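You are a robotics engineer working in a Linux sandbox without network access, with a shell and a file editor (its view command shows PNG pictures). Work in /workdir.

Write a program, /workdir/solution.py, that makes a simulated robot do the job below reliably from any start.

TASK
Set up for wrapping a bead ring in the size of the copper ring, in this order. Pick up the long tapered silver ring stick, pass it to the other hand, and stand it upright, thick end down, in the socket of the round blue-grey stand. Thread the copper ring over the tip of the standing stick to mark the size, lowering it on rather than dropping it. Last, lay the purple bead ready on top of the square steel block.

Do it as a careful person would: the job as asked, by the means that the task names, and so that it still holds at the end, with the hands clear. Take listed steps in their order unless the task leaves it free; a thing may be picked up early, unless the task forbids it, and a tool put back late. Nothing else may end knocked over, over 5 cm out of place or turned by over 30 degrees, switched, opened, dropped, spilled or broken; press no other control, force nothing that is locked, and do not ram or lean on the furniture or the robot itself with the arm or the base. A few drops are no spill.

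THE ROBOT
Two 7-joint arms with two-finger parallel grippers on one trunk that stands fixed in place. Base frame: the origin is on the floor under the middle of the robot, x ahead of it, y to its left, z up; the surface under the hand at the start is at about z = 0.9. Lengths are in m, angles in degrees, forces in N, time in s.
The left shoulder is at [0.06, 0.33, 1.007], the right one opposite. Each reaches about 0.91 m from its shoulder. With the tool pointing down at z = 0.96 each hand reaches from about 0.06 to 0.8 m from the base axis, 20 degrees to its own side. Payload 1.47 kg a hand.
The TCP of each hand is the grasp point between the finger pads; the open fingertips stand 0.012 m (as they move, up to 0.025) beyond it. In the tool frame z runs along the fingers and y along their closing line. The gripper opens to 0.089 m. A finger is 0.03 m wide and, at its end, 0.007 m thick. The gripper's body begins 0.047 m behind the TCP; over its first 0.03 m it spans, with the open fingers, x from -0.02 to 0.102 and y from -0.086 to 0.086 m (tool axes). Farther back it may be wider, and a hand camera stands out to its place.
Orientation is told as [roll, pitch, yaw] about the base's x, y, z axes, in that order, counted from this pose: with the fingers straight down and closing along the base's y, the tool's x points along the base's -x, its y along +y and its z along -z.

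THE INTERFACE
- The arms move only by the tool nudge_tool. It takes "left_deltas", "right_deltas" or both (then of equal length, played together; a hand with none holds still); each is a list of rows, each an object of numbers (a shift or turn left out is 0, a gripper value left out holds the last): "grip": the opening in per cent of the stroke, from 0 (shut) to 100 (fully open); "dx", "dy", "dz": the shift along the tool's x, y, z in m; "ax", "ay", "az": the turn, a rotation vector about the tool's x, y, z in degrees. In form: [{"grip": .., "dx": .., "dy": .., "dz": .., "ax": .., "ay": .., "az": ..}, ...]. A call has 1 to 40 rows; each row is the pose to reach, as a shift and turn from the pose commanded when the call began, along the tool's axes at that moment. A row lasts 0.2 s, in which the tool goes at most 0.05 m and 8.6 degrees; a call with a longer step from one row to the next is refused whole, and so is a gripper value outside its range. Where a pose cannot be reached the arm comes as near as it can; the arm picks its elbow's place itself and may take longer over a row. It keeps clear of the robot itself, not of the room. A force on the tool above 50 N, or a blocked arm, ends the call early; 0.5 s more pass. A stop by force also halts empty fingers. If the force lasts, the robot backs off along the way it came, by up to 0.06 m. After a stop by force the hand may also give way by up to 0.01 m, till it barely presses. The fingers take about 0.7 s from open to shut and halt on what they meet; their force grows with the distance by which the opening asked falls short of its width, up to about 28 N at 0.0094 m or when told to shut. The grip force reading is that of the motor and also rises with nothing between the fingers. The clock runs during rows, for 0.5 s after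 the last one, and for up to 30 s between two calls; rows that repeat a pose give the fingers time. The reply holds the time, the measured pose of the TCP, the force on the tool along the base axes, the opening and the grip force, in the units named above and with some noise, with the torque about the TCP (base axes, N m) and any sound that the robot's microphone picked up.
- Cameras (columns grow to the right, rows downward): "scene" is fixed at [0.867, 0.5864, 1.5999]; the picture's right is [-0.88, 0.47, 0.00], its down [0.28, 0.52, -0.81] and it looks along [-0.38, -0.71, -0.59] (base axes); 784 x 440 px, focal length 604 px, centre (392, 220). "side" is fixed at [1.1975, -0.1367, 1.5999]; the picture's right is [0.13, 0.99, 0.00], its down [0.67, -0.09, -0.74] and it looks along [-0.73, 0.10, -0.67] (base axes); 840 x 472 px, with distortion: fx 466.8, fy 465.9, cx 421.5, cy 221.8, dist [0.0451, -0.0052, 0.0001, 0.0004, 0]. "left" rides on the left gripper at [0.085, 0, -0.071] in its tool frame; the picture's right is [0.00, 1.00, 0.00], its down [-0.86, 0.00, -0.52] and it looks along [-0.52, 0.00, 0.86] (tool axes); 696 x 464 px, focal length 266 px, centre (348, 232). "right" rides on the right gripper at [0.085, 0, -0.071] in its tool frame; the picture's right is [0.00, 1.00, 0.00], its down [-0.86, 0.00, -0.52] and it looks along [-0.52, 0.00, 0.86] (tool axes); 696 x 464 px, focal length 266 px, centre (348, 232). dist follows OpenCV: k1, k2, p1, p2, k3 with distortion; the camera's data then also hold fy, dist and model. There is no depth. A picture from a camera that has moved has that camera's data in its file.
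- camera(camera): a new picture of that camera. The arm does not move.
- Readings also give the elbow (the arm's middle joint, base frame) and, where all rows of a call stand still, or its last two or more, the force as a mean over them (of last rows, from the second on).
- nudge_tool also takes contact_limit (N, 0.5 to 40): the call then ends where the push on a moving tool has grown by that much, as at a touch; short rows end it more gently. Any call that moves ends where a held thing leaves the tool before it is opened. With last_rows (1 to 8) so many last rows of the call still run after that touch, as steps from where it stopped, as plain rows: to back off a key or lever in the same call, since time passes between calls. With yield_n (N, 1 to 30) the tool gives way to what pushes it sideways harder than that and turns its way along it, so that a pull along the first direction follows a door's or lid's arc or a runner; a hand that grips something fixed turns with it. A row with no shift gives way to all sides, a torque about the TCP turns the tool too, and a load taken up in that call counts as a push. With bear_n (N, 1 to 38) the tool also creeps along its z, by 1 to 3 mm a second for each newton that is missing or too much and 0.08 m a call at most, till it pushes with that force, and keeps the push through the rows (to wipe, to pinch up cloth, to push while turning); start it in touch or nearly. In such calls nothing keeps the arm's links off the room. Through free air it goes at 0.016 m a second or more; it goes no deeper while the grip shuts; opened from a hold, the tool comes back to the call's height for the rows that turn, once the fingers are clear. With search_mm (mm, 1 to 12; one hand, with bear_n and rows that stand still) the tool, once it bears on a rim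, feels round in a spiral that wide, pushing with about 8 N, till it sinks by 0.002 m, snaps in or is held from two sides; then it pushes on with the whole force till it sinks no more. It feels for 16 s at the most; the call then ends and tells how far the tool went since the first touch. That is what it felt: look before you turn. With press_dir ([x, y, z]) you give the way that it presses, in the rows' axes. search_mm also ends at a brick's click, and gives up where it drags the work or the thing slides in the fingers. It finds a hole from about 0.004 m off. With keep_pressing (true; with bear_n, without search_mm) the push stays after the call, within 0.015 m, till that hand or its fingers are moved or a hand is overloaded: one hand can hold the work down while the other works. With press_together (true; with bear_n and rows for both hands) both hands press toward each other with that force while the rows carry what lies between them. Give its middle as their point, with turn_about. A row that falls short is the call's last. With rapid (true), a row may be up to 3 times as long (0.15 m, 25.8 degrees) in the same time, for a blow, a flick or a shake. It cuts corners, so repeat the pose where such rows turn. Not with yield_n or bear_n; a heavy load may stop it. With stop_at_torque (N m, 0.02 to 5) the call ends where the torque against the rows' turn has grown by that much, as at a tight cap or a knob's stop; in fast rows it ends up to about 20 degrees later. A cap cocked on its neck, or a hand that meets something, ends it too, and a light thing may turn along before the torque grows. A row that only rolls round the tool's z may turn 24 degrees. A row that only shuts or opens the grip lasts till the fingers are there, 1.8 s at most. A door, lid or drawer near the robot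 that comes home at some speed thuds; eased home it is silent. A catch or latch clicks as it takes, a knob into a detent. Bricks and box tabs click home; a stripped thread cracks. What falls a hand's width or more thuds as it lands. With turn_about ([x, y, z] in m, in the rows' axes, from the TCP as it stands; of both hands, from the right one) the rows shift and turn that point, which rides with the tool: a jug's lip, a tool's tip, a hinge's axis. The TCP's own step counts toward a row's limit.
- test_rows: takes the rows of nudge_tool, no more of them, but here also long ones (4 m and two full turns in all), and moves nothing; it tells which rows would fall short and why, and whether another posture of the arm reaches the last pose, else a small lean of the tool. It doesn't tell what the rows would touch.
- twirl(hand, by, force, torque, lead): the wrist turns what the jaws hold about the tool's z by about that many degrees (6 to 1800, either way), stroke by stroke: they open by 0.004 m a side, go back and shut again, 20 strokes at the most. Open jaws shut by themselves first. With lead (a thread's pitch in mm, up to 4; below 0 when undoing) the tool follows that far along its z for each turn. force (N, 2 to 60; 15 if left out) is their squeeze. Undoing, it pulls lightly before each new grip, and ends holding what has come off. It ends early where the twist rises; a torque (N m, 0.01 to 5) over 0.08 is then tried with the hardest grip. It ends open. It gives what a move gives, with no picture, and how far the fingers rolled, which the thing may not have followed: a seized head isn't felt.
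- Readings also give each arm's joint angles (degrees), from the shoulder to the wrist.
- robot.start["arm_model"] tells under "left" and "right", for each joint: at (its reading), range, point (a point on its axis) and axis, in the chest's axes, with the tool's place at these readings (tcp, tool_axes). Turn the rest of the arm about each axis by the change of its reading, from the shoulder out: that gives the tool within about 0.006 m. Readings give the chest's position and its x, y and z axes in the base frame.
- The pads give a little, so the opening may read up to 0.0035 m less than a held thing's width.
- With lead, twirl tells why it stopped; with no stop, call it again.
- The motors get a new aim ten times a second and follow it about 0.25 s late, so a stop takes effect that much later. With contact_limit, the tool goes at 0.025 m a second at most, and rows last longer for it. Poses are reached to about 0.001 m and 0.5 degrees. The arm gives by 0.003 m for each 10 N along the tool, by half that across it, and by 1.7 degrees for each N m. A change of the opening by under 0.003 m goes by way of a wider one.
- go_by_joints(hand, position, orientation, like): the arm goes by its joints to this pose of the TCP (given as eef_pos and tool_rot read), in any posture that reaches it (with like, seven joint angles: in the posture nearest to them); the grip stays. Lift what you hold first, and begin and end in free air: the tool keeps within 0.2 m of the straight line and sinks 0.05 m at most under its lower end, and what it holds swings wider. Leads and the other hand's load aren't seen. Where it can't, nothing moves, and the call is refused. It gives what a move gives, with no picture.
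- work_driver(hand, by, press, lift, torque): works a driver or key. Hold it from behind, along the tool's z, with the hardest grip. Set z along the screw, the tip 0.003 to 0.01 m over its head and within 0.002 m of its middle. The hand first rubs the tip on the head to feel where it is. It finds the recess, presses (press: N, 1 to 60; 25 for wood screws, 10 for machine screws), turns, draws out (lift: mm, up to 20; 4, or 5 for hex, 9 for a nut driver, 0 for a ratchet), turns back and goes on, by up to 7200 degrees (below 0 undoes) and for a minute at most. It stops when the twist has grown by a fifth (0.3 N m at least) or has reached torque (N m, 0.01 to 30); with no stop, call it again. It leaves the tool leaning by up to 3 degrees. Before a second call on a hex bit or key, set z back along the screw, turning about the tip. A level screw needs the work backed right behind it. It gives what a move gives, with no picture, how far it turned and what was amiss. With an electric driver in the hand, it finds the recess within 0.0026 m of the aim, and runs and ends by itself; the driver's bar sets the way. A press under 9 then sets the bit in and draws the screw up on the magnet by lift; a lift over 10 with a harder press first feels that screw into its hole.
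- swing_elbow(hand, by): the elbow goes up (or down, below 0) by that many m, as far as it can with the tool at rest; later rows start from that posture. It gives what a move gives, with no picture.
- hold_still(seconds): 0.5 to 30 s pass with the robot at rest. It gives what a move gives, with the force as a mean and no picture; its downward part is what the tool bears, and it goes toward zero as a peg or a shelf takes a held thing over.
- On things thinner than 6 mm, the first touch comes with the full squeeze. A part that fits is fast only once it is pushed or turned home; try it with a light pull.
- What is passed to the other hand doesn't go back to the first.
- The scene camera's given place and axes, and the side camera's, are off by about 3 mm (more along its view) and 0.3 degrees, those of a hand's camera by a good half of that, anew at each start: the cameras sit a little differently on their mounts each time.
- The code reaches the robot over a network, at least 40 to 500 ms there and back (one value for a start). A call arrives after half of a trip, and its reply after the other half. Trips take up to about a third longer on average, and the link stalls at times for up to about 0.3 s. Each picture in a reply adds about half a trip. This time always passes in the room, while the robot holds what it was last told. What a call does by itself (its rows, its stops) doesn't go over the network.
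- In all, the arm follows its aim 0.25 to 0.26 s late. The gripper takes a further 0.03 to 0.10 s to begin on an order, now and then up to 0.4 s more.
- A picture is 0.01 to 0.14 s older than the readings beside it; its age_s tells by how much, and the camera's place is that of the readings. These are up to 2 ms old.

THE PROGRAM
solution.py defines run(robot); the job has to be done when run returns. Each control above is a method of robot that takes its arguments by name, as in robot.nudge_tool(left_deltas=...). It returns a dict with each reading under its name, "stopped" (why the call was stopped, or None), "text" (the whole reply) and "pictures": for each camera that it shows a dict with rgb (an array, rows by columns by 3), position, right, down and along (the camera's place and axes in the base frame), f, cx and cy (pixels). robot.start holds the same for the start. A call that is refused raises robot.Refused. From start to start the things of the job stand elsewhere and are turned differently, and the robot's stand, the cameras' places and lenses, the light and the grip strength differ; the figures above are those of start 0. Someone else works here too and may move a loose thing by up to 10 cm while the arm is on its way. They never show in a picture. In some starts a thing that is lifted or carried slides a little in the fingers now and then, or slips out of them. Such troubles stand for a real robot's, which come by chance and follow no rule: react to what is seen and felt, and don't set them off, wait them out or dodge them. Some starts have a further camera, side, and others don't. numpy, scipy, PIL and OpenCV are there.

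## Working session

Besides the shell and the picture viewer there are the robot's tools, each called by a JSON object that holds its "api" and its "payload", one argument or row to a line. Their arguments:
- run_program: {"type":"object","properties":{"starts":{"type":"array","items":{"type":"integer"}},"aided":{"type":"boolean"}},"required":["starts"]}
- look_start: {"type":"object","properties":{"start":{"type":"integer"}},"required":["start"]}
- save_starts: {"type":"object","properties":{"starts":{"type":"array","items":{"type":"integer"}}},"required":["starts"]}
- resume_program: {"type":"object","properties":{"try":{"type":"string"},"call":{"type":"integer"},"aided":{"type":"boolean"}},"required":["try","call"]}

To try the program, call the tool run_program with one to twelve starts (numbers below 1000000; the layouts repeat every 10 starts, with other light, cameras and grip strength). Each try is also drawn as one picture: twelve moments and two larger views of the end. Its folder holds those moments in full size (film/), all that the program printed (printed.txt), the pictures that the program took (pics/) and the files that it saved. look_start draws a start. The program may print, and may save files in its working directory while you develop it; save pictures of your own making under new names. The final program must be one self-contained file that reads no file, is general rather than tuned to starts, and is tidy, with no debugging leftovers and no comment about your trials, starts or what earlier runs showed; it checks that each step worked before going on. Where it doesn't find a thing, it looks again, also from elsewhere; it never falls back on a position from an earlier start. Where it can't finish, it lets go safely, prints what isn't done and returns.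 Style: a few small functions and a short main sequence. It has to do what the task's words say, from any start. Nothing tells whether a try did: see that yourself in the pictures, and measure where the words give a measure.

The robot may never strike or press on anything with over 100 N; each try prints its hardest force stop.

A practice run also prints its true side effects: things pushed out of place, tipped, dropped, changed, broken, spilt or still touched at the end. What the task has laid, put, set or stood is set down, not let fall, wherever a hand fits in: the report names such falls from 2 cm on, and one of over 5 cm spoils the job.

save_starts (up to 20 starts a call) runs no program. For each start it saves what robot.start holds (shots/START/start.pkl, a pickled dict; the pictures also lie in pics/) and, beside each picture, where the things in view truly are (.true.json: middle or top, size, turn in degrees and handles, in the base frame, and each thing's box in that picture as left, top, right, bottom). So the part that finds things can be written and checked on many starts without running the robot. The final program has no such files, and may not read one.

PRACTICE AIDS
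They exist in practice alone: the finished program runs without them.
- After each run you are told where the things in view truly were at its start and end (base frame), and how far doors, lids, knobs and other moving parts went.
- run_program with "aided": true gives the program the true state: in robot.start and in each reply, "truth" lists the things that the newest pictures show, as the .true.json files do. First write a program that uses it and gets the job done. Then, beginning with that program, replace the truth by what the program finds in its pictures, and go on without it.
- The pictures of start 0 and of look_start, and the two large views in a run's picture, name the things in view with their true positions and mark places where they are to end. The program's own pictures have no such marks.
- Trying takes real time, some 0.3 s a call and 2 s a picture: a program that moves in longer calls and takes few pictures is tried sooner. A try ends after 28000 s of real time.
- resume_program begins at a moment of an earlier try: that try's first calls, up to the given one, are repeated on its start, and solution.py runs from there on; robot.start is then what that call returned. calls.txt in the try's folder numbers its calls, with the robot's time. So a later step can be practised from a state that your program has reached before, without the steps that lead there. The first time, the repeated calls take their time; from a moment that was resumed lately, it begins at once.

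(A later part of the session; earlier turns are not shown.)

```bash
cd /workdir; python3 -c "
import pickle,json,glob
for i in range(20):
    s=pickle.load(open(f'shots/{i}/start.pkl','rb'))
    print('----',i,list(s['pictures']),s['left_eef_pos'],s['left_tool_rot'],s['right_eef_pos'],s['right_tool_rot'],s['chest position'], s['pictures']['scene']['position'],s['pictures']['scene']['f'],s['pictures']['left']['f'],s['pictures']['left']['rgb'].shape)
    d={}
    for f in glob.glob(f'shots/{i}/pics/*.true.json'):
        t=json.load(open(f))
        for o in (t if isinstance(t,list) else t['things']):
            d[o['name']]=o
    for k in sorted(d): print('   ',{a:b for a,b in d[k].items() if a!='box'})
"
```

```text
---- 0 ['scene', 'right', 'left', 'side'] [0.3713, 0.125, 1.1802] [0.0, 0.0, 0.0] [0.3552, -0.1645, 1.2098] [0.0, 0.0, 0.0] [0.0001, 0.0, 1.007] [0.867  0.5864 1.5999] 604.4 266.2 (464, 696, 3)
    {'name': 'amethyst bead', 'centre': [0.206, -0.213, 0.903], 'size': [0.015, 0.011, 0.006], 'yaw': -151.0, 'tilt': 0, 'foot_top_z': [0.9, 0.906]}
    {'name': 'copper ring', 'centre': [0.362, 0.162, 0.903], 'size': [0.023, 0.023, 0.006], 'yaw': -112.0, 'tilt': 0, 'foot_top_z': [0.9, 0.906]}
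    {'name': 'jade bead', 'centre': [0.42, -0.17, 0.903], 'size': [0.015, 0.011, 0.006], 'yaw': -90.0, 'tilt': 0, 'foot_top_z': [0.9, 0.906]}
    {'name': 'ring stick', 'centre': [0.737, -0.086, 0.91], 'size': [0.025, 0.025, 0.29], 'yaw': 90.0, 'tilt': 92, 'foot_top_z': [0.891, 0.929]}
    {'name': 'ring stick stand', 'centre': [0.35, 0.08, 0.93], 'size': [0.09, 0.09, 0.06], 'yaw': -90.0, 'tilt': 0, 'foot_top_z': [0.9, 0.96]}
    {'name': 'ring stick stand socket', 'top': [0.35, 0.08, 0.912], 'size': [0.027, 0.027], 'yaw': -90.0}
    {'name': 'steel bench block', 'centre': [0.586, -0.002, 0.909], 'size': [0.064, 0.064, 0.019], 'yaw': 13.0, 'tilt': 0, 'foot_top_z': [0.9, 0.919]}
---- 1 ['scene', 'right', 'left', 'side'] [0.4583, 0.0651, 1.1938] [0.0, 0.0, 0.0] [0.3081, -0.2419, 1.2152] [0.0, 0.0, 0.0] [-0.0001, 0.0001, 1.0069] [ 0.5143 -0.8381  1.6395] 604.4 266.2 (464, 696, 3)
    {'name': 'amethyst bead', 'centre': [0.417, -0.375, 0.903], 'size': [0.015, 0.011, 0.006], 'yaw': -11.0, 'tilt': 0, 'foot_top_z': [0.9, 0.906]}
    {'name': 'copper ring', 'centre': [0.454, 0.058, 0.903], 'size': [0.023, 0.023, 0.006], 'yaw': 124.0, 'tilt': 0, 'foot_top_z': [0.9, 0.906]}
    {'name': 'jade bead', 'centre': [0.47, -0.32, 0.903], 'size': [0.015, 0.011, 0.006], 'yaw': -90.0, 'tilt': 0, 'foot_top_z': [0.9, 0.906]}
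    {'name': 'ring stick', 'centre': [0.787, -0.236, 0.91], 'size': [0.025, 0.025, 0.29], 'yaw': 90.0, 'tilt': 92, 'foot_top_z': [0.891, 0.929]}
    {'name': 'ring stick stand', 'centre': [0.4, -0.07, 0.93], 'size': [0.09, 0.09, 0.06], 'yaw': -90.0, 'tilt': 0, 'foot_top_z': [0.9, 0.96]}
    {'name': 'ring stick stand socket', 'top': [0.4, -0.07, 0.912], 'size': [0.027, 0.027], 'yaw': -90.0}
    {'name': 'steel bench block', 'centre': [0.711, -0.11, 0.909], 'size': [0.064, 0.064, 0.019], 'yaw': -69.0, 'tilt': 0, 'foot_top_z': [0.9, 0.919]}
---- 2 ['scene', 'right', 'left', 'side'] [0.3584, 0.158, 1.2184] [0.0, 0.0, 0.0] [0.3521, -0.1715, 1.1917] [0.0, 0.0, 0.0] [-0.0002, -0.0001, 1.007] [0.7194 0.5328 1.76  ] 604.4 266.2 (464, 696, 3)
    {'name': 'amethyst bead', 'centre': [0.272, -0.245, 0.903], 'size': [0.015, 0.011, 0.006], 'yaw': 155.0, 'tilt': 0, 'foot_top_z': [0.9, 0.906]}
    {'name': 'copper ring', 'centre': [0.289, 0.252, 0.903], 'size': [0.023, 0.023, 0.006], 'yaw': 166.0, 'tilt': 0, 'foot_top_z': [0.9, 0.906]}
    {'name': 'jade bead', 'centre': [0.42, -0.17, 0.903], 'size': [0.015, 0.011, 0.006], 'yaw': -90.0, 'tilt': 0, 'foot_top_z': [0.9, 0.906]}
    {'name': 'ring stick', 'centre': [0.737, -0.086, 0.91], 'size': [0.025, 0.025, 0.29], 'yaw': 90.0, 'tilt': 92, 'foot_top_z': [0.891, 0.929]}
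    {'name': 'ring stick stand', 'centre': [0.35, 0.08, 0.93], 'size': [0.09, 0.09, 0.06], 'yaw': -90.0, 'tilt': 0, 'foot_top_z': [0.9, 0.96]}
    {'name': 'ring stick stand socket', 'top': [0.35, 0.08, 0.912], 'size': [0.027, 0.027], 'yaw': -90.0}
    {'name': 'steel bench block', 'centre': [0.534, -0.078, 0.909], 'size': [0.064, 0.064, 0.019], 'yaw': -32.0, 'tilt': 0, 'foot_top_z': [0.9, 0.919]}
---- 3 ['scene', 'right', 'left', 'side'] [0.4266, 0.4657, 1.1503] [0.0, 0.0, 0.0] [0.3204, -0.0051, 1.2367] [0.0, 0.0, 0.0] [-0.0, 0.0, 1.0069] [1.3103 0.5618 1.3396] 541.2 266.2 (464, 696, 3)
    {'name': 'amethyst bead', 'centre': [0.439, 0.223, 0.903], 'size': [0.015, 0.011, 0.006], 'yaw': 49.0, 'tilt': 0, 'foot_top_z': [0.9, 0.906]}
    {'name': 'copper ring', 'centre': [0.477, 0.375, 0.903], 'size': [0.023, 0.023, 0.006], 'yaw': 62.0, 'tilt': 0, 'foot_top_z': [0.9, 0.906]}
    {'name': 'jade bead', 'centre': [0.47, 0.18, 0.903], 'size': [0.015, 0.011, 0.006], 'yaw': -90.0, 'tilt': 0, 'foot_top_z': [0.9, 0.906]}
    {'name': 'ring stick', 'centre': [0.787, 0.264, 0.91], 'size': [0.025, 0.025, 0.29], 'yaw': 90.0, 'tilt': 92, 'foot_top_z': [0.891, 0.929]}
    {'name': 'ring stick stand', 'centre': [0.4, 0.43, 0.93], 'size': [0.09, 0.09, 0.06], 'yaw': -90.0, 'tilt': 0, 'foot_top_z': [0.9, 0.96]}
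    {'name': 'ring stick stand socket', 'top': [0.4, 0.43, 0.912], 'size': [0.027, 0.027], 'yaw': -90.0}
    {'name': 'steel bench block', 'centre': [0.612, 0.072, 0.909], 'size': [0.064, 0.064, 0.019], 'yaw': -124.0, 'tilt': 0, 'foot_top_z': [0.9, 0.919]}
---- 4 ['scene', 'right', 'left', 'side'] [0.3698, 0.1282, 1.1564] [0.0, 0.0, 0.0] [0.3642, -0.1442, 1.2225] [0.0, 0.0, 0.0] [-0.0, -0.0, 1.007] [1.0174 0.4171 1.752 ] 604.4 266.2 (464, 696, 3)
    {'name': 'amethyst bead', 'centre': [0.486, 0.036, 0.903], 'size': [0.015, 0.011, 0.006], 'yaw': -116.0, 'tilt': 0, 'foot_top_z': [0.9, 0.906]}
    {'name': 'copper ring', 'centre': [0.29, 0.192, 0.903], 'size': [0.023, 0.023, 0.006], 'yaw': 49.0, 'tilt': 0, 'foot_top_z': [0.9, 0.906]}
    {'name': 'jade bead', 'centre': [0.47, -0.22, 0.903], 'size': [0.015, 0.011, 0.006], 'yaw': -90.0, 'tilt': 0, 'foot_top_z': [0.9, 0.906]}
    {'name': 'ring stick', 'centre': [0.787, -0.136, 0.91], 'size': [0.025, 0.025, 0.29], 'yaw': 90.0, 'tilt': 92, 'foot_top_z': [0.891, 0.929]}
    {'name': 'ring stick stand', 'centre': [0.4, 0.03, 0.93], 'size': [0.09, 0.09, 0.06], 'yaw': -90.0, 'tilt': 0, 'foot_top_z': [0.9, 0.96]}
    {'name': 'ring stick stand socket', 'top': [0.4, 0.03, 0.912], 'size': [0.027, 0.027], 'yaw': -90.0}
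    {'name': 'steel bench block', 'centre': [0.52, -0.04, 0.909], 'size': [0.064, 0.064, 0.019], 'yaw': 106.0, 'tilt': 0, 'foot_top_z': [0.9, 0.919]}
---- 5 ['scene', 'right', 'left', 'side'] [0.3657, 0.1397, 1.213] [0.0, 0.0, 0.0] [0.346, -0.1834, 1.1436] [0.0, 0.0, 0.0] [-0.0001, 0.0001, 1.0069] [ 0.1343 -0.7398  1.3531] 572.7 266.2 (464, 696, 3)
    {'name': 'amethyst bead', 'centre': [0.202, -0.151, 0.903], 'size': [0.015, 0.011, 0.006], 'yaw': -113.0, 'tilt': 0, 'foot_top_z': [0.9, 0.906]}
    {'name': 'copper ring', 'centre': [0.305, 0.24, 0.903], 'size': [0.023, 0.023, 0.006], 'yaw': -123.0, 'tilt': 0, 'foot_top_z': [0.9, 0.906]}
    {'name': 'jade bead', 'centre': [0.42, -0.17, 0.903], 'size': [0.015, 0.011, 0.006], 'yaw': -90.0, 'tilt': 0, 'foot_top_z': [0.9, 0.906]}
    {'name': 'ring stick', 'centre': [0.737, -0.086, 0.91], 'size': [0.025, 0.025, 0.29], 'yaw': 90.0, 'tilt': 92, 'foot_top_z': [0.891, 0.929]}
    {'name': 'ring stick stand', 'centre': [0.35, 0.08, 0.93], 'size': [0.09, 0.09, 0.06], 'yaw': -90.0, 'tilt': 0, 'foot_top_z': [0.9, 0.96]}
    {'name': 'ring stick stand socket', 'top': [0.35, 0.08, 0.912], 'size': [0.027, 0.027], 'yaw': -90.0}
    {'name': 'steel bench block', 'centre': [0.619, 0.124, 0.909], 'size': [0.064, 0.064, 0.019], 'yaw': 127.0, 'tilt': 0, 'foot_top_z': [0.9, 0.919]}
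---- 6 ['scene', 'right', 'left', 'side'] [0.3671, 0.1362, 1.2351] [0.0, 0.0, 0.0] [0.366, -0.139, 1.2262] [0.0, 0.0, 0.0] [0.0001, 0.0001, 1.007] [ 0.4244 -0.1724  1.9495] 595.5 266.2 (464, 696, 3)
    {'name': 'amethyst bead', 'centre': [0.263, 0.05, 0.903], 'size': [0.015, 0.011, 0.006], 'yaw': 36.0, 'tilt': 0, 'foot_top_z': [0.9, 0.906]}
    {'name': 'copper ring', 'centre': [0.4, 0.234, 0.903], 'size': [0.023, 0.023, 0.006], 'yaw': -14.0, 'tilt': 0, 'foot_top_z': [0.9, 0.906]}
    {'name': 'jade bead', 'centre': [0.42, -0.17, 0.903], 'size': [0.015, 0.011, 0.006], 'yaw': -90.0, 'tilt': 0, 'foot_top_z': [0.9, 0.906]}
    {'name': 'ring stick', 'centre': [0.737, -0.086, 0.91], 'size': [0.025, 0.025, 0.29], 'yaw': 90.0, 'tilt': 92, 'foot_top_z': [0.891, 0.929]}
    {'name': 'ring stick stand', 'centre': [0.35, 0.08, 0.93], 'size': [0.09, 0.09, 0.06], 'yaw': -90.0, 'tilt': 0, 'foot_top_z': [0.9, 0.96]}
    {'name': 'ring stick stand socket', 'top': [0.35, 0.08, 0.912], 'size': [0.027, 0.027], 'yaw': -90.0}
    {'name': 'steel bench block', 'centre': [0.496, -0.239, 0.909], 'size': [0.064, 0.064, 0.019], 'yaw': -43.0, 'tilt': 0, 'foot_top_z': [0.9, 0.919]}
---- 7 ['scene', 'right', 'left', 'side'] [0.4606, 0.0437, 1.2379] [0.0, 0.0, 0.0] [0.2969, -0.2554, 1.1767] [0.0, 0.0, 0.0] [-0.0, -0.0001, 1.0069] [ 0.7056 -0.6323  1.7861] 604.4 266.2 (464, 696, 3)
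    {'name': 'amethyst bead', 'centre': [0.369, -0.165, 0.903], 'size': [0.015, 0.011, 0.006], 'yaw': 146.0, 'tilt': 0, 'foot_top_z': [0.9, 0.906]}
    {'name': 'copper ring', 'centre': [0.259, -0.099, 0.903], 'size': [0.023, 0.023, 0.006], 'yaw': 153.0, 'tilt': 0, 'foot_top_z': [0.9, 0.906]}
    {'name': 'jade bead', 'centre': [0.47, -0.32, 0.903], 'size': [0.015, 0.011, 0.006], 'yaw': -90.0, 'tilt': 0, 'foot_top_z': [0.9, 0.906]}
    {'name': 'ring stick', 'centre': [0.787, -0.236, 0.91], 'size': [0.025, 0.025, 0.29], 'yaw': 90.0, 'tilt': 92, 'foot_top_z': [0.891, 0.929]}
    {'name': 'ring stick stand', 'centre': [0.4, -0.07, 0.93], 'size': [0.09, 0.09, 0.06], 'yaw': -90.0, 'tilt': 0, 'foot_top_z': [0.9, 0.96]}
    {'name': 'ring stick stand socket', 'top': [0.4, -0.07, 0.912], 'size': [0.027, 0.027], 'yaw': -90.0}
    {'name': 'steel bench block', 'centre': [0.581, -0.174, 0.909], 'size': [0.064, 0.064, 0.019], 'yaw': -155.0, 'tilt': 0, 'foot_top_z': [0.9, 0.919]}
---- 8 ['scene', 'right', 'left', 'side'] [0.3718, 0.123, 1.1462] [0.0, 0.0, 0.0] [0.3561, -0.163, 1.1456] [0.0, 0.0, 0.0] [-0.0, 0.0002, 1.0069] [ 0.7361 -0.6181  1.6897] 596.3 266.2 (464, 696, 3)
    {'name': 'amethyst bead', 'centre': [0.212, -0.161, 0.903], 'size': [0.015, 0.011, 0.006], 'yaw': 116.0, 'tilt': 0, 'foot_top_z': [0.9, 0.906]}
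    {'name': 'copper ring', 'centre': [0.378, 0.192, 0.903], 'size': [0.023, 0.023, 0.006], 'yaw': 155.0, 'tilt': 0, 'foot_top_z': [0.9, 0.906]}
    {'name': 'jade bead', 'centre': [0.42, -0.17, 0.903], 'size': [0.015, 0.011, 0.006], 'yaw': -90.0, 'tilt': 0, 'foot_top_z': [0.9, 0.906]}
    {'name': 'ring stick', 'centre': [0.737, -0.086, 0.91], 'size': [0.025, 0.025, 0.29], 'yaw': 90.0, 'tilt': 92, 'foot_top_z': [0.891, 0.929]}
    {'name': 'ring stick stand', 'centre': [0.35, 0.08, 0.93], 'size': [0.09, 0.09, 0.06], 'yaw': -90.0, 'tilt': 0, 'foot_top_z': [0.9, 0.96]}
    {'name': 'ring stick stand socket', 'top': [0.35, 0.08, 0.912], 'size': [0.027, 0.027], 'yaw': -90.0}
    {'name': 'steel bench block', 'centre': [0.493, -0.223, 0.909], 'size': [0.064, 0.064, 0.019], 'yaw': -25.0, 'tilt': 0, 'foot_top_z': [0.9, 0.919]}
---- 9 ['scene', 'right', 'left', 'side'] [0.3184, 0.0355, 1.2118] [0.0, 0.0, 0.0] [0.3261, -0.2169, 1.1566] [0.0, 0.0, 0.0] [-0.0, 0.0001, 1.007] [ 1.2091 -0.3917  1.6091] 421.6 266.2 (464, 696, 3)
    {'name': 'amethyst bead', 'centre': [0.442, -0.434, 0.903], 'size': [0.015, 0.011, 0.006], 'yaw': -145.0, 'tilt': 0, 'foot_top_z': [0.9, 0.906]}
    {'name': 'copper ring', 'centre': [0.41, 0.218, 0.903], 'size': [0.023, 0.023, 0.006], 'yaw': -128.0, 'tilt': 0, 'foot_top_z': [0.9, 0.906]}
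    {'name': 'jade bead', 'centre': [0.47, -0.32, 0.903], 'size': [0.015, 0.011, 0.006], 'yaw': -90.0, 'tilt': 0, 'foot_top_z': [0.9, 0.906]}
    {'name': 'ring stick', 'centre': [0.787, -0.236, 0.91], 'size': [0.025, 0.025, 0.29], 'yaw': 90.0, 'tilt': 92, 'foot_top_z': [0.891, 0.929]}
    {'name': 'ring stick stand', 'centre': [0.4, -0.07, 0.93], 'size': [0.09, 0.09, 0.06], 'yaw': -90.0, 'tilt': 0, 'foot_top_z': [0.9, 0.96]}
    {'name': 'ring stick stand socket', 'top': [0.4, -0.07, 0.912], 'size': [0.027, 0.027], 'yaw': -90.0}
    {'name': 'steel bench block', 'centre': [0.504, -0.067, 0.909], 'size': [0.064, 0.064, 0.019], 'yaw': 6.0, 'tilt': 0, 'foot_top_z': [0.9, 0.919]}
---- 10 ['scene', 'right', 'left', 'side'] [0.37, 0.1288, 1.183] [0.0, 0.0, 0.0] [0.3652, -0.1407, 1.1694] [0.0, 0.0, 0.0] [0.0, -0.0, 1.0068] [ 0.555  -0.7458  1.5849] 604.4 266.2 (464, 696, 3)
    {'name': 'amethyst bead', 'centre': [0.206, -0.213, 0.903], 'size': [0.015, 0.011, 0.006], 'yaw': -151.0, 'tilt': 0, 'foot_top_z': [0.9, 0.906]}
    {'name': 'copper ring', 'centre': [0.362, 0.162, 0.903], 'size': [0.023, 0.023, 0.006], 'yaw': -112.0, 'tilt': 0, 'foot_top_z': [0.9, 0.906]}
    {'name': 'jade bead', 'centre': [0.42, -0.17, 0.903], 'size': [0.015, 0.011, 0.006], 'yaw': -90.0, 'tilt': 0, 'foot_top_z': [0.9, 0.906]}
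    {'name': 'ring stick', 'centre': [0.737, -0.086, 0.91], 'size': [0.025, 0.025, 0.29], 'yaw': 90.0, 'tilt': 92, 'foot_top_z': [0.891, 0.929]}
    {'name': 'ring stick stand', 'centre': [0.35, 0.08, 0.93], 'size': [0.09, 0.09, 0.06], 'yaw': -90.0, 'tilt': 0, 'foot_top_z': [0.9, 0.96]}
    {'name': 'ring stick stand socket', 'top': [0.35, 0.08, 0.912], 'size': [0.027, 0.027], 'yaw': -90.0}
    {'name': 'steel bench block', 'centre': [0.586, -0.002, 0.909], 'size': [0.064, 0.064, 0.019], 'yaw': 13.0, 'tilt': 0, 'foot_top_z': [0.9, 0.919]}
---- 11 ['scene', 'right', 'left', 'side'] [0.3192, 0.0277, 1.2083] [0.0, 0.0, 0.0] [0.3141, -0.2337, 1.182] [0.0, 0.0, 0.0] [0.0001, -0.0, 1.0071] [ 0.7024 -0.9906  1.3179] 604.4 266.2 (464, 696, 3)
    {'name': 'amethyst bead', 'centre': [0.417, -0.375, 0.903], 'size': [0.015, 0.011, 0.006], 'yaw': -11.0, 'tilt': 0, 'foot_top_z': [0.9, 0.906]}
    {'name': 'copper ring', 'centre': [0.454, 0.058, 0.903], 'size': [0.023, 0.023, 0.006], 'yaw': 124.0, 'tilt': 0, 'foot_top_z': [0.9, 0.906]}
    {'name': 'jade bead', 'centre': [0.47, -0.32, 0.903], 'size': [0.015, 0.011, 0.006], 'yaw': -90.0, 'tilt': 0, 'foot_top_z': [0.9, 0.906]}
    {'name': 'ring stick', 'centre': [0.787, -0.236, 0.91], 'size': [0.025, 0.025, 0.29], 'yaw': 90.0, 'tilt': 92, 'foot_top_z': [0.891, 0.929]}
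    {'name': 'ring stick stand', 'centre': [0.4, -0.07, 0.93], 'size': [0.09, 0.09, 0.06], 'yaw': -90.0, 'tilt': 0, 'foot_top_z': [0.9, 0.96]}
    {'name': 'ring stick stand socket', 'top': [0.4, -0.07, 0.912], 'size': [0.027, 0.027], 'yaw': -90.0}
    {'name': 'steel bench block', 'top': [0.711, -0.11, 0.919], 'size': [0.056, 0.056], 'yaw': -77.0}
---- 12 ['scene', 'right', 'left', 'side'] [0.3763, 0.1083, 1.2095] [0.0, 0.0, 0.0] [0.3404, -0.1942, 1.2069] [0.0, 0.0, 0.0] [0.0001, 0.0001, 1.0071] [ 1.1175 -0.568   1.3426] 595.8 266.2 (464, 696, 3)
    {'name': 'amethyst bead', 'centre': [0.272, -0.245, 0.903], 'size': [0.015, 0.011, 0.006], 'yaw': 155.0, 'tilt': 0, 'foot_top_z': [0.9, 0.906]}
    {'name': 'copper ring', 'centre': [0.289, 0.252, 0.903], 'size': [0.023, 0.023, 0.006], 'yaw': 166.0, 'tilt': 0, 'foot_top_z': [0.9, 0.906]}
    {'name': 'jade bead', 'centre': [0.42, -0.17, 0.903], 'size': [0.015, 0.011, 0.006], 'yaw': -90.0, 'tilt': 0, 'foot_top_z': [0.9, 0.906]}
    {'name': 'ring stick', 'centre': [0.737, -0.086, 0.91], 'size': [0.025, 0.025, 0.29], 'yaw': 90.0, 'tilt': 92, 'foot_top_z': [0.891, 0.929]}
    {'name': 'ring stick stand', 'centre': [0.35, 0.08, 0.93], 'size': [0.09, 0.09, 0.06], 'yaw': -90.0, 'tilt': 0, 'foot_top_z': [0.9, 0.96]}
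    {'name': 'ring stick stand socket', 'top': [0.35, 0.08, 0.912], 'size': [0.027, 0.027], 'yaw': -90.0}
    {'name': 'steel bench block', 'centre': [0.534, -0.078, 0.909], 'size': [0.064, 0.064, 0.019], 'yaw': -32.0, 'tilt': 0, 'foot_top_z': [0.9, 0.919]}
---- 13 ['scene', 'right', 'left', 'side'] [0.3543, 0.3524, 1.2145] [0.0, 0.0, 0.0] [0.3201, 0.0055, 1.2312] [0.0, -0.1, -0.1] [-0.0002, -0.0001, 1.0071] [ 0.5992 -0.4978  1.5945] 604.4 266.2 (464, 696, 3)
    {'name': 'amethyst bead', 'centre': [0.439, 0.223, 0.903], 'size': [0.015, 0.011, 0.006], 'yaw': 49.0, 'tilt': 0, 'foot_top_z': [0.9, 0.906]}
    {'name': 'copper ring', 'centre': [0.477, 0.375, 0.903], 'size': [0.023, 0.023, 0.006], 'yaw': 62.0, 'tilt': 0, 'foot_top_z': [0.9, 0.906]}
    {'name': 'jade bead', 'centre': [0.47, 0.18, 0.903], 'size': [0.015, 0.011, 0.006], 'yaw': -90.0, 'tilt': 0, 'foot_top_z': [0.9, 0.906]}
    {'name': 'ring stick', 'centre': [0.787, 0.264, 0.91], 'size': [0.025, 0.025, 0.29], 'yaw': 90.0, 'tilt': 92, 'foot_top_z': [0.891, 0.929]}
    {'name': 'ring stick stand', 'centre': [0.4, 0.43, 0.93], 'size': [0.09, 0.09, 0.06], 'yaw': -90.0, 'tilt': 0, 'foot_top_z': [0.9, 0.96]}
    {'name': 'ring stick stand socket', 'top': [0.4, 0.43, 0.912], 'size': [0.027, 0.027], 'yaw': -90.0}
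    {'name': 'steel bench block', 'centre': [0.612, 0.072, 0.909], 'size': [0.064, 0.064, 0.019], 'yaw': -124.0, 'tilt': 0, 'foot_top_z': [0.9, 0.919]}
---- 14 ['scene', 'right', 'left', 'side'] [0.3634, 0.1461, 1.1548] [0.0, 0.0, 0.0] [0.3531, -0.1691, 1.2421] [0.0, 0.0, 0.0] [0.0, -0.0, 1.0068] [ 0.6668 -0.7544  1.5367] 604.4 266.2 (464, 696, 3)
    {'name': 'amethyst bead', 'centre': [0.486, 0.036, 0.903], 'size': [0.015, 0.011, 0.006], 'yaw': -116.0, 'tilt': 0, 'foot_top_z': [0.9, 0.906]}
    {'name': 'copper ring', 'centre': [0.29, 0.192, 0.903], 'size': [0.023, 0.023, 0.006], 'yaw': 49.0, 'tilt': 0, 'foot_top_z': [0.9, 0.906]}
    {'name': 'jade bead', 'centre': [0.47, -0.22, 0.903], 'size': [0.015, 0.011, 0.006], 'yaw': -90.0, 'tilt': 0, 'foot_top_z': [0.9, 0.906]}
    {'name': 'ring stick', 'centre': [0.787, -0.136, 0.91], 'size': [0.025, 0.025, 0.29], 'yaw': 90.0, 'tilt': 92, 'foot_top_z': [0.891, 0.929]}
    {'name': 'ring stick stand', 'centre': [0.4, 0.03, 0.93], 'size': [0.09, 0.09, 0.06], 'yaw': -90.0, 'tilt': 0, 'foot_top_z': [0.9, 0.96]}
    {'name': 'ring stick stand socket', 'top': [0.4, 0.03, 0.912], 'size': [0.027, 0.027], 'yaw': -90.0}
    {'name': 'steel bench block', 'centre': [0.52, -0.04, 0.909], 'size': [0.064, 0.064, 0.019], 'yaw': 106.0, 'tilt': 0, 'foot_top_z': [0.9, 0.919]}
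---- 15 ['scene', 'right', 'left', 'side'] [0.3688, 0.1322, 1.2183] [0.0, 0.0, 0.0] [0.3498, -0.176, 1.1918] [0.0, 0.0, 0.0] [0.0001, 0.0001, 1.007] [ 0.2113 -0.7965  1.2472] 604.4 266.2 (464, 696, 3)
    {'name': 'amethyst bead', 'centre': [0.202, -0.151, 0.903], 'size': [0.015, 0.011, 0.006], 'yaw': -113.0, 'tilt': 0, 'foot_top_z': [0.9, 0.906]}
    {'name': 'copper ring', 'centre': [0.305, 0.24, 0.903], 'size': [0.023, 0.023, 0.006], 'yaw': -123.0, 'tilt': 0, 'foot_top_z': [0.9, 0.906]}
    {'name': 'jade bead', 'centre': [0.42, -0.17, 0.903], 'size': [0.015, 0.011, 0.006], 'yaw': -90.0, 'tilt': 0, 'foot_top_z': [0.9, 0.906]}
    {'name': 'ring stick', 'centre': [0.737, -0.086, 0.91], 'size': [0.025, 0.025, 0.29], 'yaw': 90.0, 'tilt': 92, 'foot_top_z': [0.891, 0.929]}
    {'name': 'ring stick stand', 'centre': [0.35, 0.08, 0.93], 'size': [0.09, 0.09, 0.06], 'yaw': -90.0, 'tilt': 0, 'foot_top_z': [0.9, 0.96]}
    {'name': 'ring stick stand socket', 'top': [0.35, 0.08, 0.912], 'size': [0.027, 0.027], 'yaw': -90.0}
    {'name': 'steel bench block', 'centre': [0.619, 0.124, 0.909], 'size': [0.064, 0.064, 0.019], 'yaw': 127.0, 'tilt': 0, 'foot_top_z': [0.9, 0.919]}
---- 16 ['scene', 'right', 'left', 'side'] [0.3515, 0.1724, 1.2] [0.0, 0.0, 0.0] [0.3582, -0.1577, 1.1532] [0.0, -0.1, 0.0] [-0.0001, 0.0, 1.007] [0.7692 0.4527 1.7789] 598.4 266.2 (464, 696, 3)
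    {'name': 'amethyst bead', 'centre': [0.263, 0.05, 0.903], 'size': [0.015, 0.011, 0.006], 'yaw': 36.0, 'tilt': 0, 'foot_top_z': [0.9, 0.906]}
    {'name': 'copper ring', 'centre': [0.4, 0.234, 0.903], 'size': [0.023, 0.023, 0.006], 'yaw': -14.0, 'tilt': 0, 'foot_top_z': [0.9, 0.906]}
    {'name': 'jade bead', 'centre': [0.42, -0.17, 0.903], 'size': [0.015, 0.011, 0.006], 'yaw': -90.0, 'tilt': 0, 'foot_top_z': [0.9, 0.906]}
    {'name': 'ring stick', 'centre': [0.737, -0.086, 0.91], 'size': [0.025, 0.025, 0.29], 'yaw': 90.0, 'tilt': 92, 'foot_top_z': [0.891, 0.929]}
    {'name': 'ring stick stand', 'centre': [0.35, 0.08, 0.93], 'size': [0.09, 0.09, 0.06], 'yaw': -90.0, 'tilt': 0, 'foot_top_z': [0.9, 0.96]}
    {'name': 'ring stick stand socket', 'top': [0.35, 0.08, 0.912], 'size': [0.027, 0.027], 'yaw': -90.0}
    {'name': 'steel bench block', 'centre': [0.496, -0.239, 0.909], 'size': [0.064, 0.064, 0.019], 'yaw': -43.0, 'tilt': 0, 'foot_top_z': [0.9, 0.919]}
---- 17 ['scene', 'right', 'left', 'side'] [0.3197, 0.0203, 1.2178] [0.0, 0.0, 0.0] [0.3032, -0.2477, 1.2285] [0.0, 0.0, 0.0] [0.0001, -0.0, 1.007] [ 0.5412 -0.34    1.9439] 586.8 266.2 (464, 696, 3)
    {'name': 'amethyst bead', 'centre': [0.369, -0.165, 0.903], 'size': [0.015, 0.011, 0.006], 'yaw': 146.0, 'tilt': 0, 'foot_top_z': [0.9, 0.906]}
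    {'name': 'copper ring', 'centre': [0.259, -0.099, 0.903], 'size': [0.023, 0.023, 0.006], 'yaw': 152.0, 'tilt': 0, 'foot_top_z': [0.9, 0.906]}
    {'name': 'jade bead', 'centre': [0.47, -0.32, 0.903], 'size': [0.015, 0.011, 0.006], 'yaw': -90.0, 'tilt': 0, 'foot_top_z': [0.9, 0.906]}
    {'name': 'ring stick', 'centre': [0.787, -0.236, 0.91], 'size': [0.025, 0.025, 0.29], 'yaw': 90.0, 'tilt': 92, 'foot_top_z': [0.891, 0.929]}
    {'name': 'ring stick stand', 'centre': [0.4, -0.07, 0.93], 'size': [0.09, 0.09, 0.06], 'yaw': -90.0, 'tilt': 0, 'foot_top_z': [0.9, 0.96]}
    {'name': 'ring stick stand socket', 'top': [0.4, -0.07, 0.912], 'size': [0.027, 0.027], 'yaw': -90.0}
    {'name': 'steel bench block', 'centre': [0.581, -0.174, 0.909], 'size': [0.064, 0.064, 0.019], 'yaw': -155.0, 'tilt': 0, 'foot_top_z': [0.9, 0.919]}
---- 18 ['scene', 'right', 'left', 'side'] [0.3827, 0.0833, 1.2263] [0.0, 0.0, 0.0] [0.3536, -0.1685, 1.144] [0.0, 0.0, 0.0] [0.0001, 0.0001, 1.0069] [ 0.7133 -0.739   1.5539] 604.4 266.2 (464, 696, 3)
    {'name': 'amethyst bead', 'centre': [0.212, -0.161, 0.903], 'size': [0.015, 0.011, 0.006], 'yaw': 116.0, 'tilt': 0, 'foot_top_z': [0.9, 0.906]}
    {'name': 'copper ring', 'centre': [0.378, 0.192, 0.903], 'size': [0.023, 0.023, 0.006], 'yaw': 155.0, 'tilt': 0, 'foot_top_z': [0.9, 0.906]}
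    {'name': 'jade bead', 'centre': [0.42, -0.17, 0.903], 'size': [0.015, 0.011, 0.006], 'yaw': -90.0, 'tilt': 0, 'foot_top_z': [0.9, 0.906]}
    {'name': 'ring stick', 'centre': [0.737, -0.086, 0.91], 'size': [0.025, 0.025, 0.29], 'yaw': 90.0, 'tilt': 92, 'foot_top_z': [0.891, 0.929]}
    {'name': 'ring stick stand', 'centre': [0.35, 0.08, 0.93], 'size': [0.09, 0.09, 0.06], 'yaw': -90.0, 'tilt': 0, 'foot_top_z': [0.9, 0.96]}
    {'name': 'ring stick stand socket', 'top': [0.35, 0.08, 0.912], 'size': [0.027, 0.027], 'yaw': -90.0}
    {'name': 'steel bench block', 'centre': [0.493, -0.223, 0.909], 'size': [0.064, 0.064, 0.019], 'yaw': -25.0, 'tilt': 0, 'foot_top_z': [0.9, 0.919]}
---- 19 ['scene', 'right', 'left', 'side'] [0.3785, 0.0986, 1.2234] [0.1, 0.0, 0.0] [0.3162, -0.2307, 1.1719] [0.0, 0.0, 0.0] [-0.0001, -0.0, 1.0071] [ 0.4862 -0.3221  1.9485] 561.0 266.2 (464, 696, 3)
    {'name': 'amethyst bead', 'centre': [0.442, -0.434, 0.903], 'size': [0.015, 0.011, 0.006], 'yaw': -145.0, 'tilt': 0, 'foot_top_z': [0.9, 0.906]}
    {'name': 'copper ring', 'centre': [0.41, 0.218, 0.903], 'size': [0.023, 0.023, 0.006], 'yaw': -128.0, 'tilt': 0, 'foot_top_z': [0.9, 0.906]}
    {'name': 'jade bead', 'centre': [0.47, -0.32, 0.903], 'size': [0.015, 0.011, 0.006], 'yaw': -90.0, 'tilt': 0, 'foot_top_z': [0.9, 0.906]}
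    {'name': 'ring stick', 'centre': [0.787, -0.236, 0.91], 'size': [0.025, 0.025, 0.29], 'yaw': 90.0, 'tilt': 92, 'foot_top_z': [0.891, 0.929]}
    {'name': 'ring stick stand', 'centre': [0.4, -0.07, 0.93], 'size': [0.09, 0.09, 0.06], 'yaw': -90.0, 'tilt': 0, 'foot_top_z': [0.9, 0.96]}
    {'name': 'ring stick stand socket', 'top': [0.4, -0.07, 0.912], 'size': [0.027, 0.027], 'yaw': -90.0}
    {'name': 'steel bench block', 'centre': [0.504, -0.067, 0.909], 'size': [0.064, 0.064, 0.019], 'yaw': 6.0, 'tilt': 0, 'foot_top_z': [0.9, 0.919]}
```

```bash
cd /workdir; mkdir -p dev; cat > dev/mont.py <<'EOF'
import pickle,sys,numpy as np,cv2
def mont(ims,cols,path,scale=1):
    h=max(i.shape[0] for i in ims); w=max(i.shape[1] for i in ims)
    rows=(len(ims)+cols-1)//cols
    M=np.zeros((rows*h,cols*w,3),np.uint8)
    for k,i in enumerate(ims):
        r,c=divmod(k,cols); M[r*h:r*h+i.shape[0],c*w:c*w+i.shape[1]]=i
    if scale!=1: M=cv2.resize(M,None,fx=scale,fy=scale,interpolation=cv2.INTER_AREA if scale<1 else cv2.INTER_CUBIC)
    cv2.imwrite(path,M[...,::-1])
EOF
cd dev; python3 -c "
from mont import *
S=[pickle.load(open(f'../shots/{i}/start.pkl','rb')) for i in range(20)]
mont([s['pictures']['scene']['rgb'] for s in S[:6]],2,'a.png')
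mont([s['pictures']['side']['rgb'] for s in S[:10]],3,'b.png',0.8)
mont([s['pictures']['left']['rgb'] for s in S[:9]],3,'c.png',0.9)
mont([s['pictures']['right']['rgb'] for s in S[:9]],3,'d.png',0.9)
"
```

```text
(no output)
```

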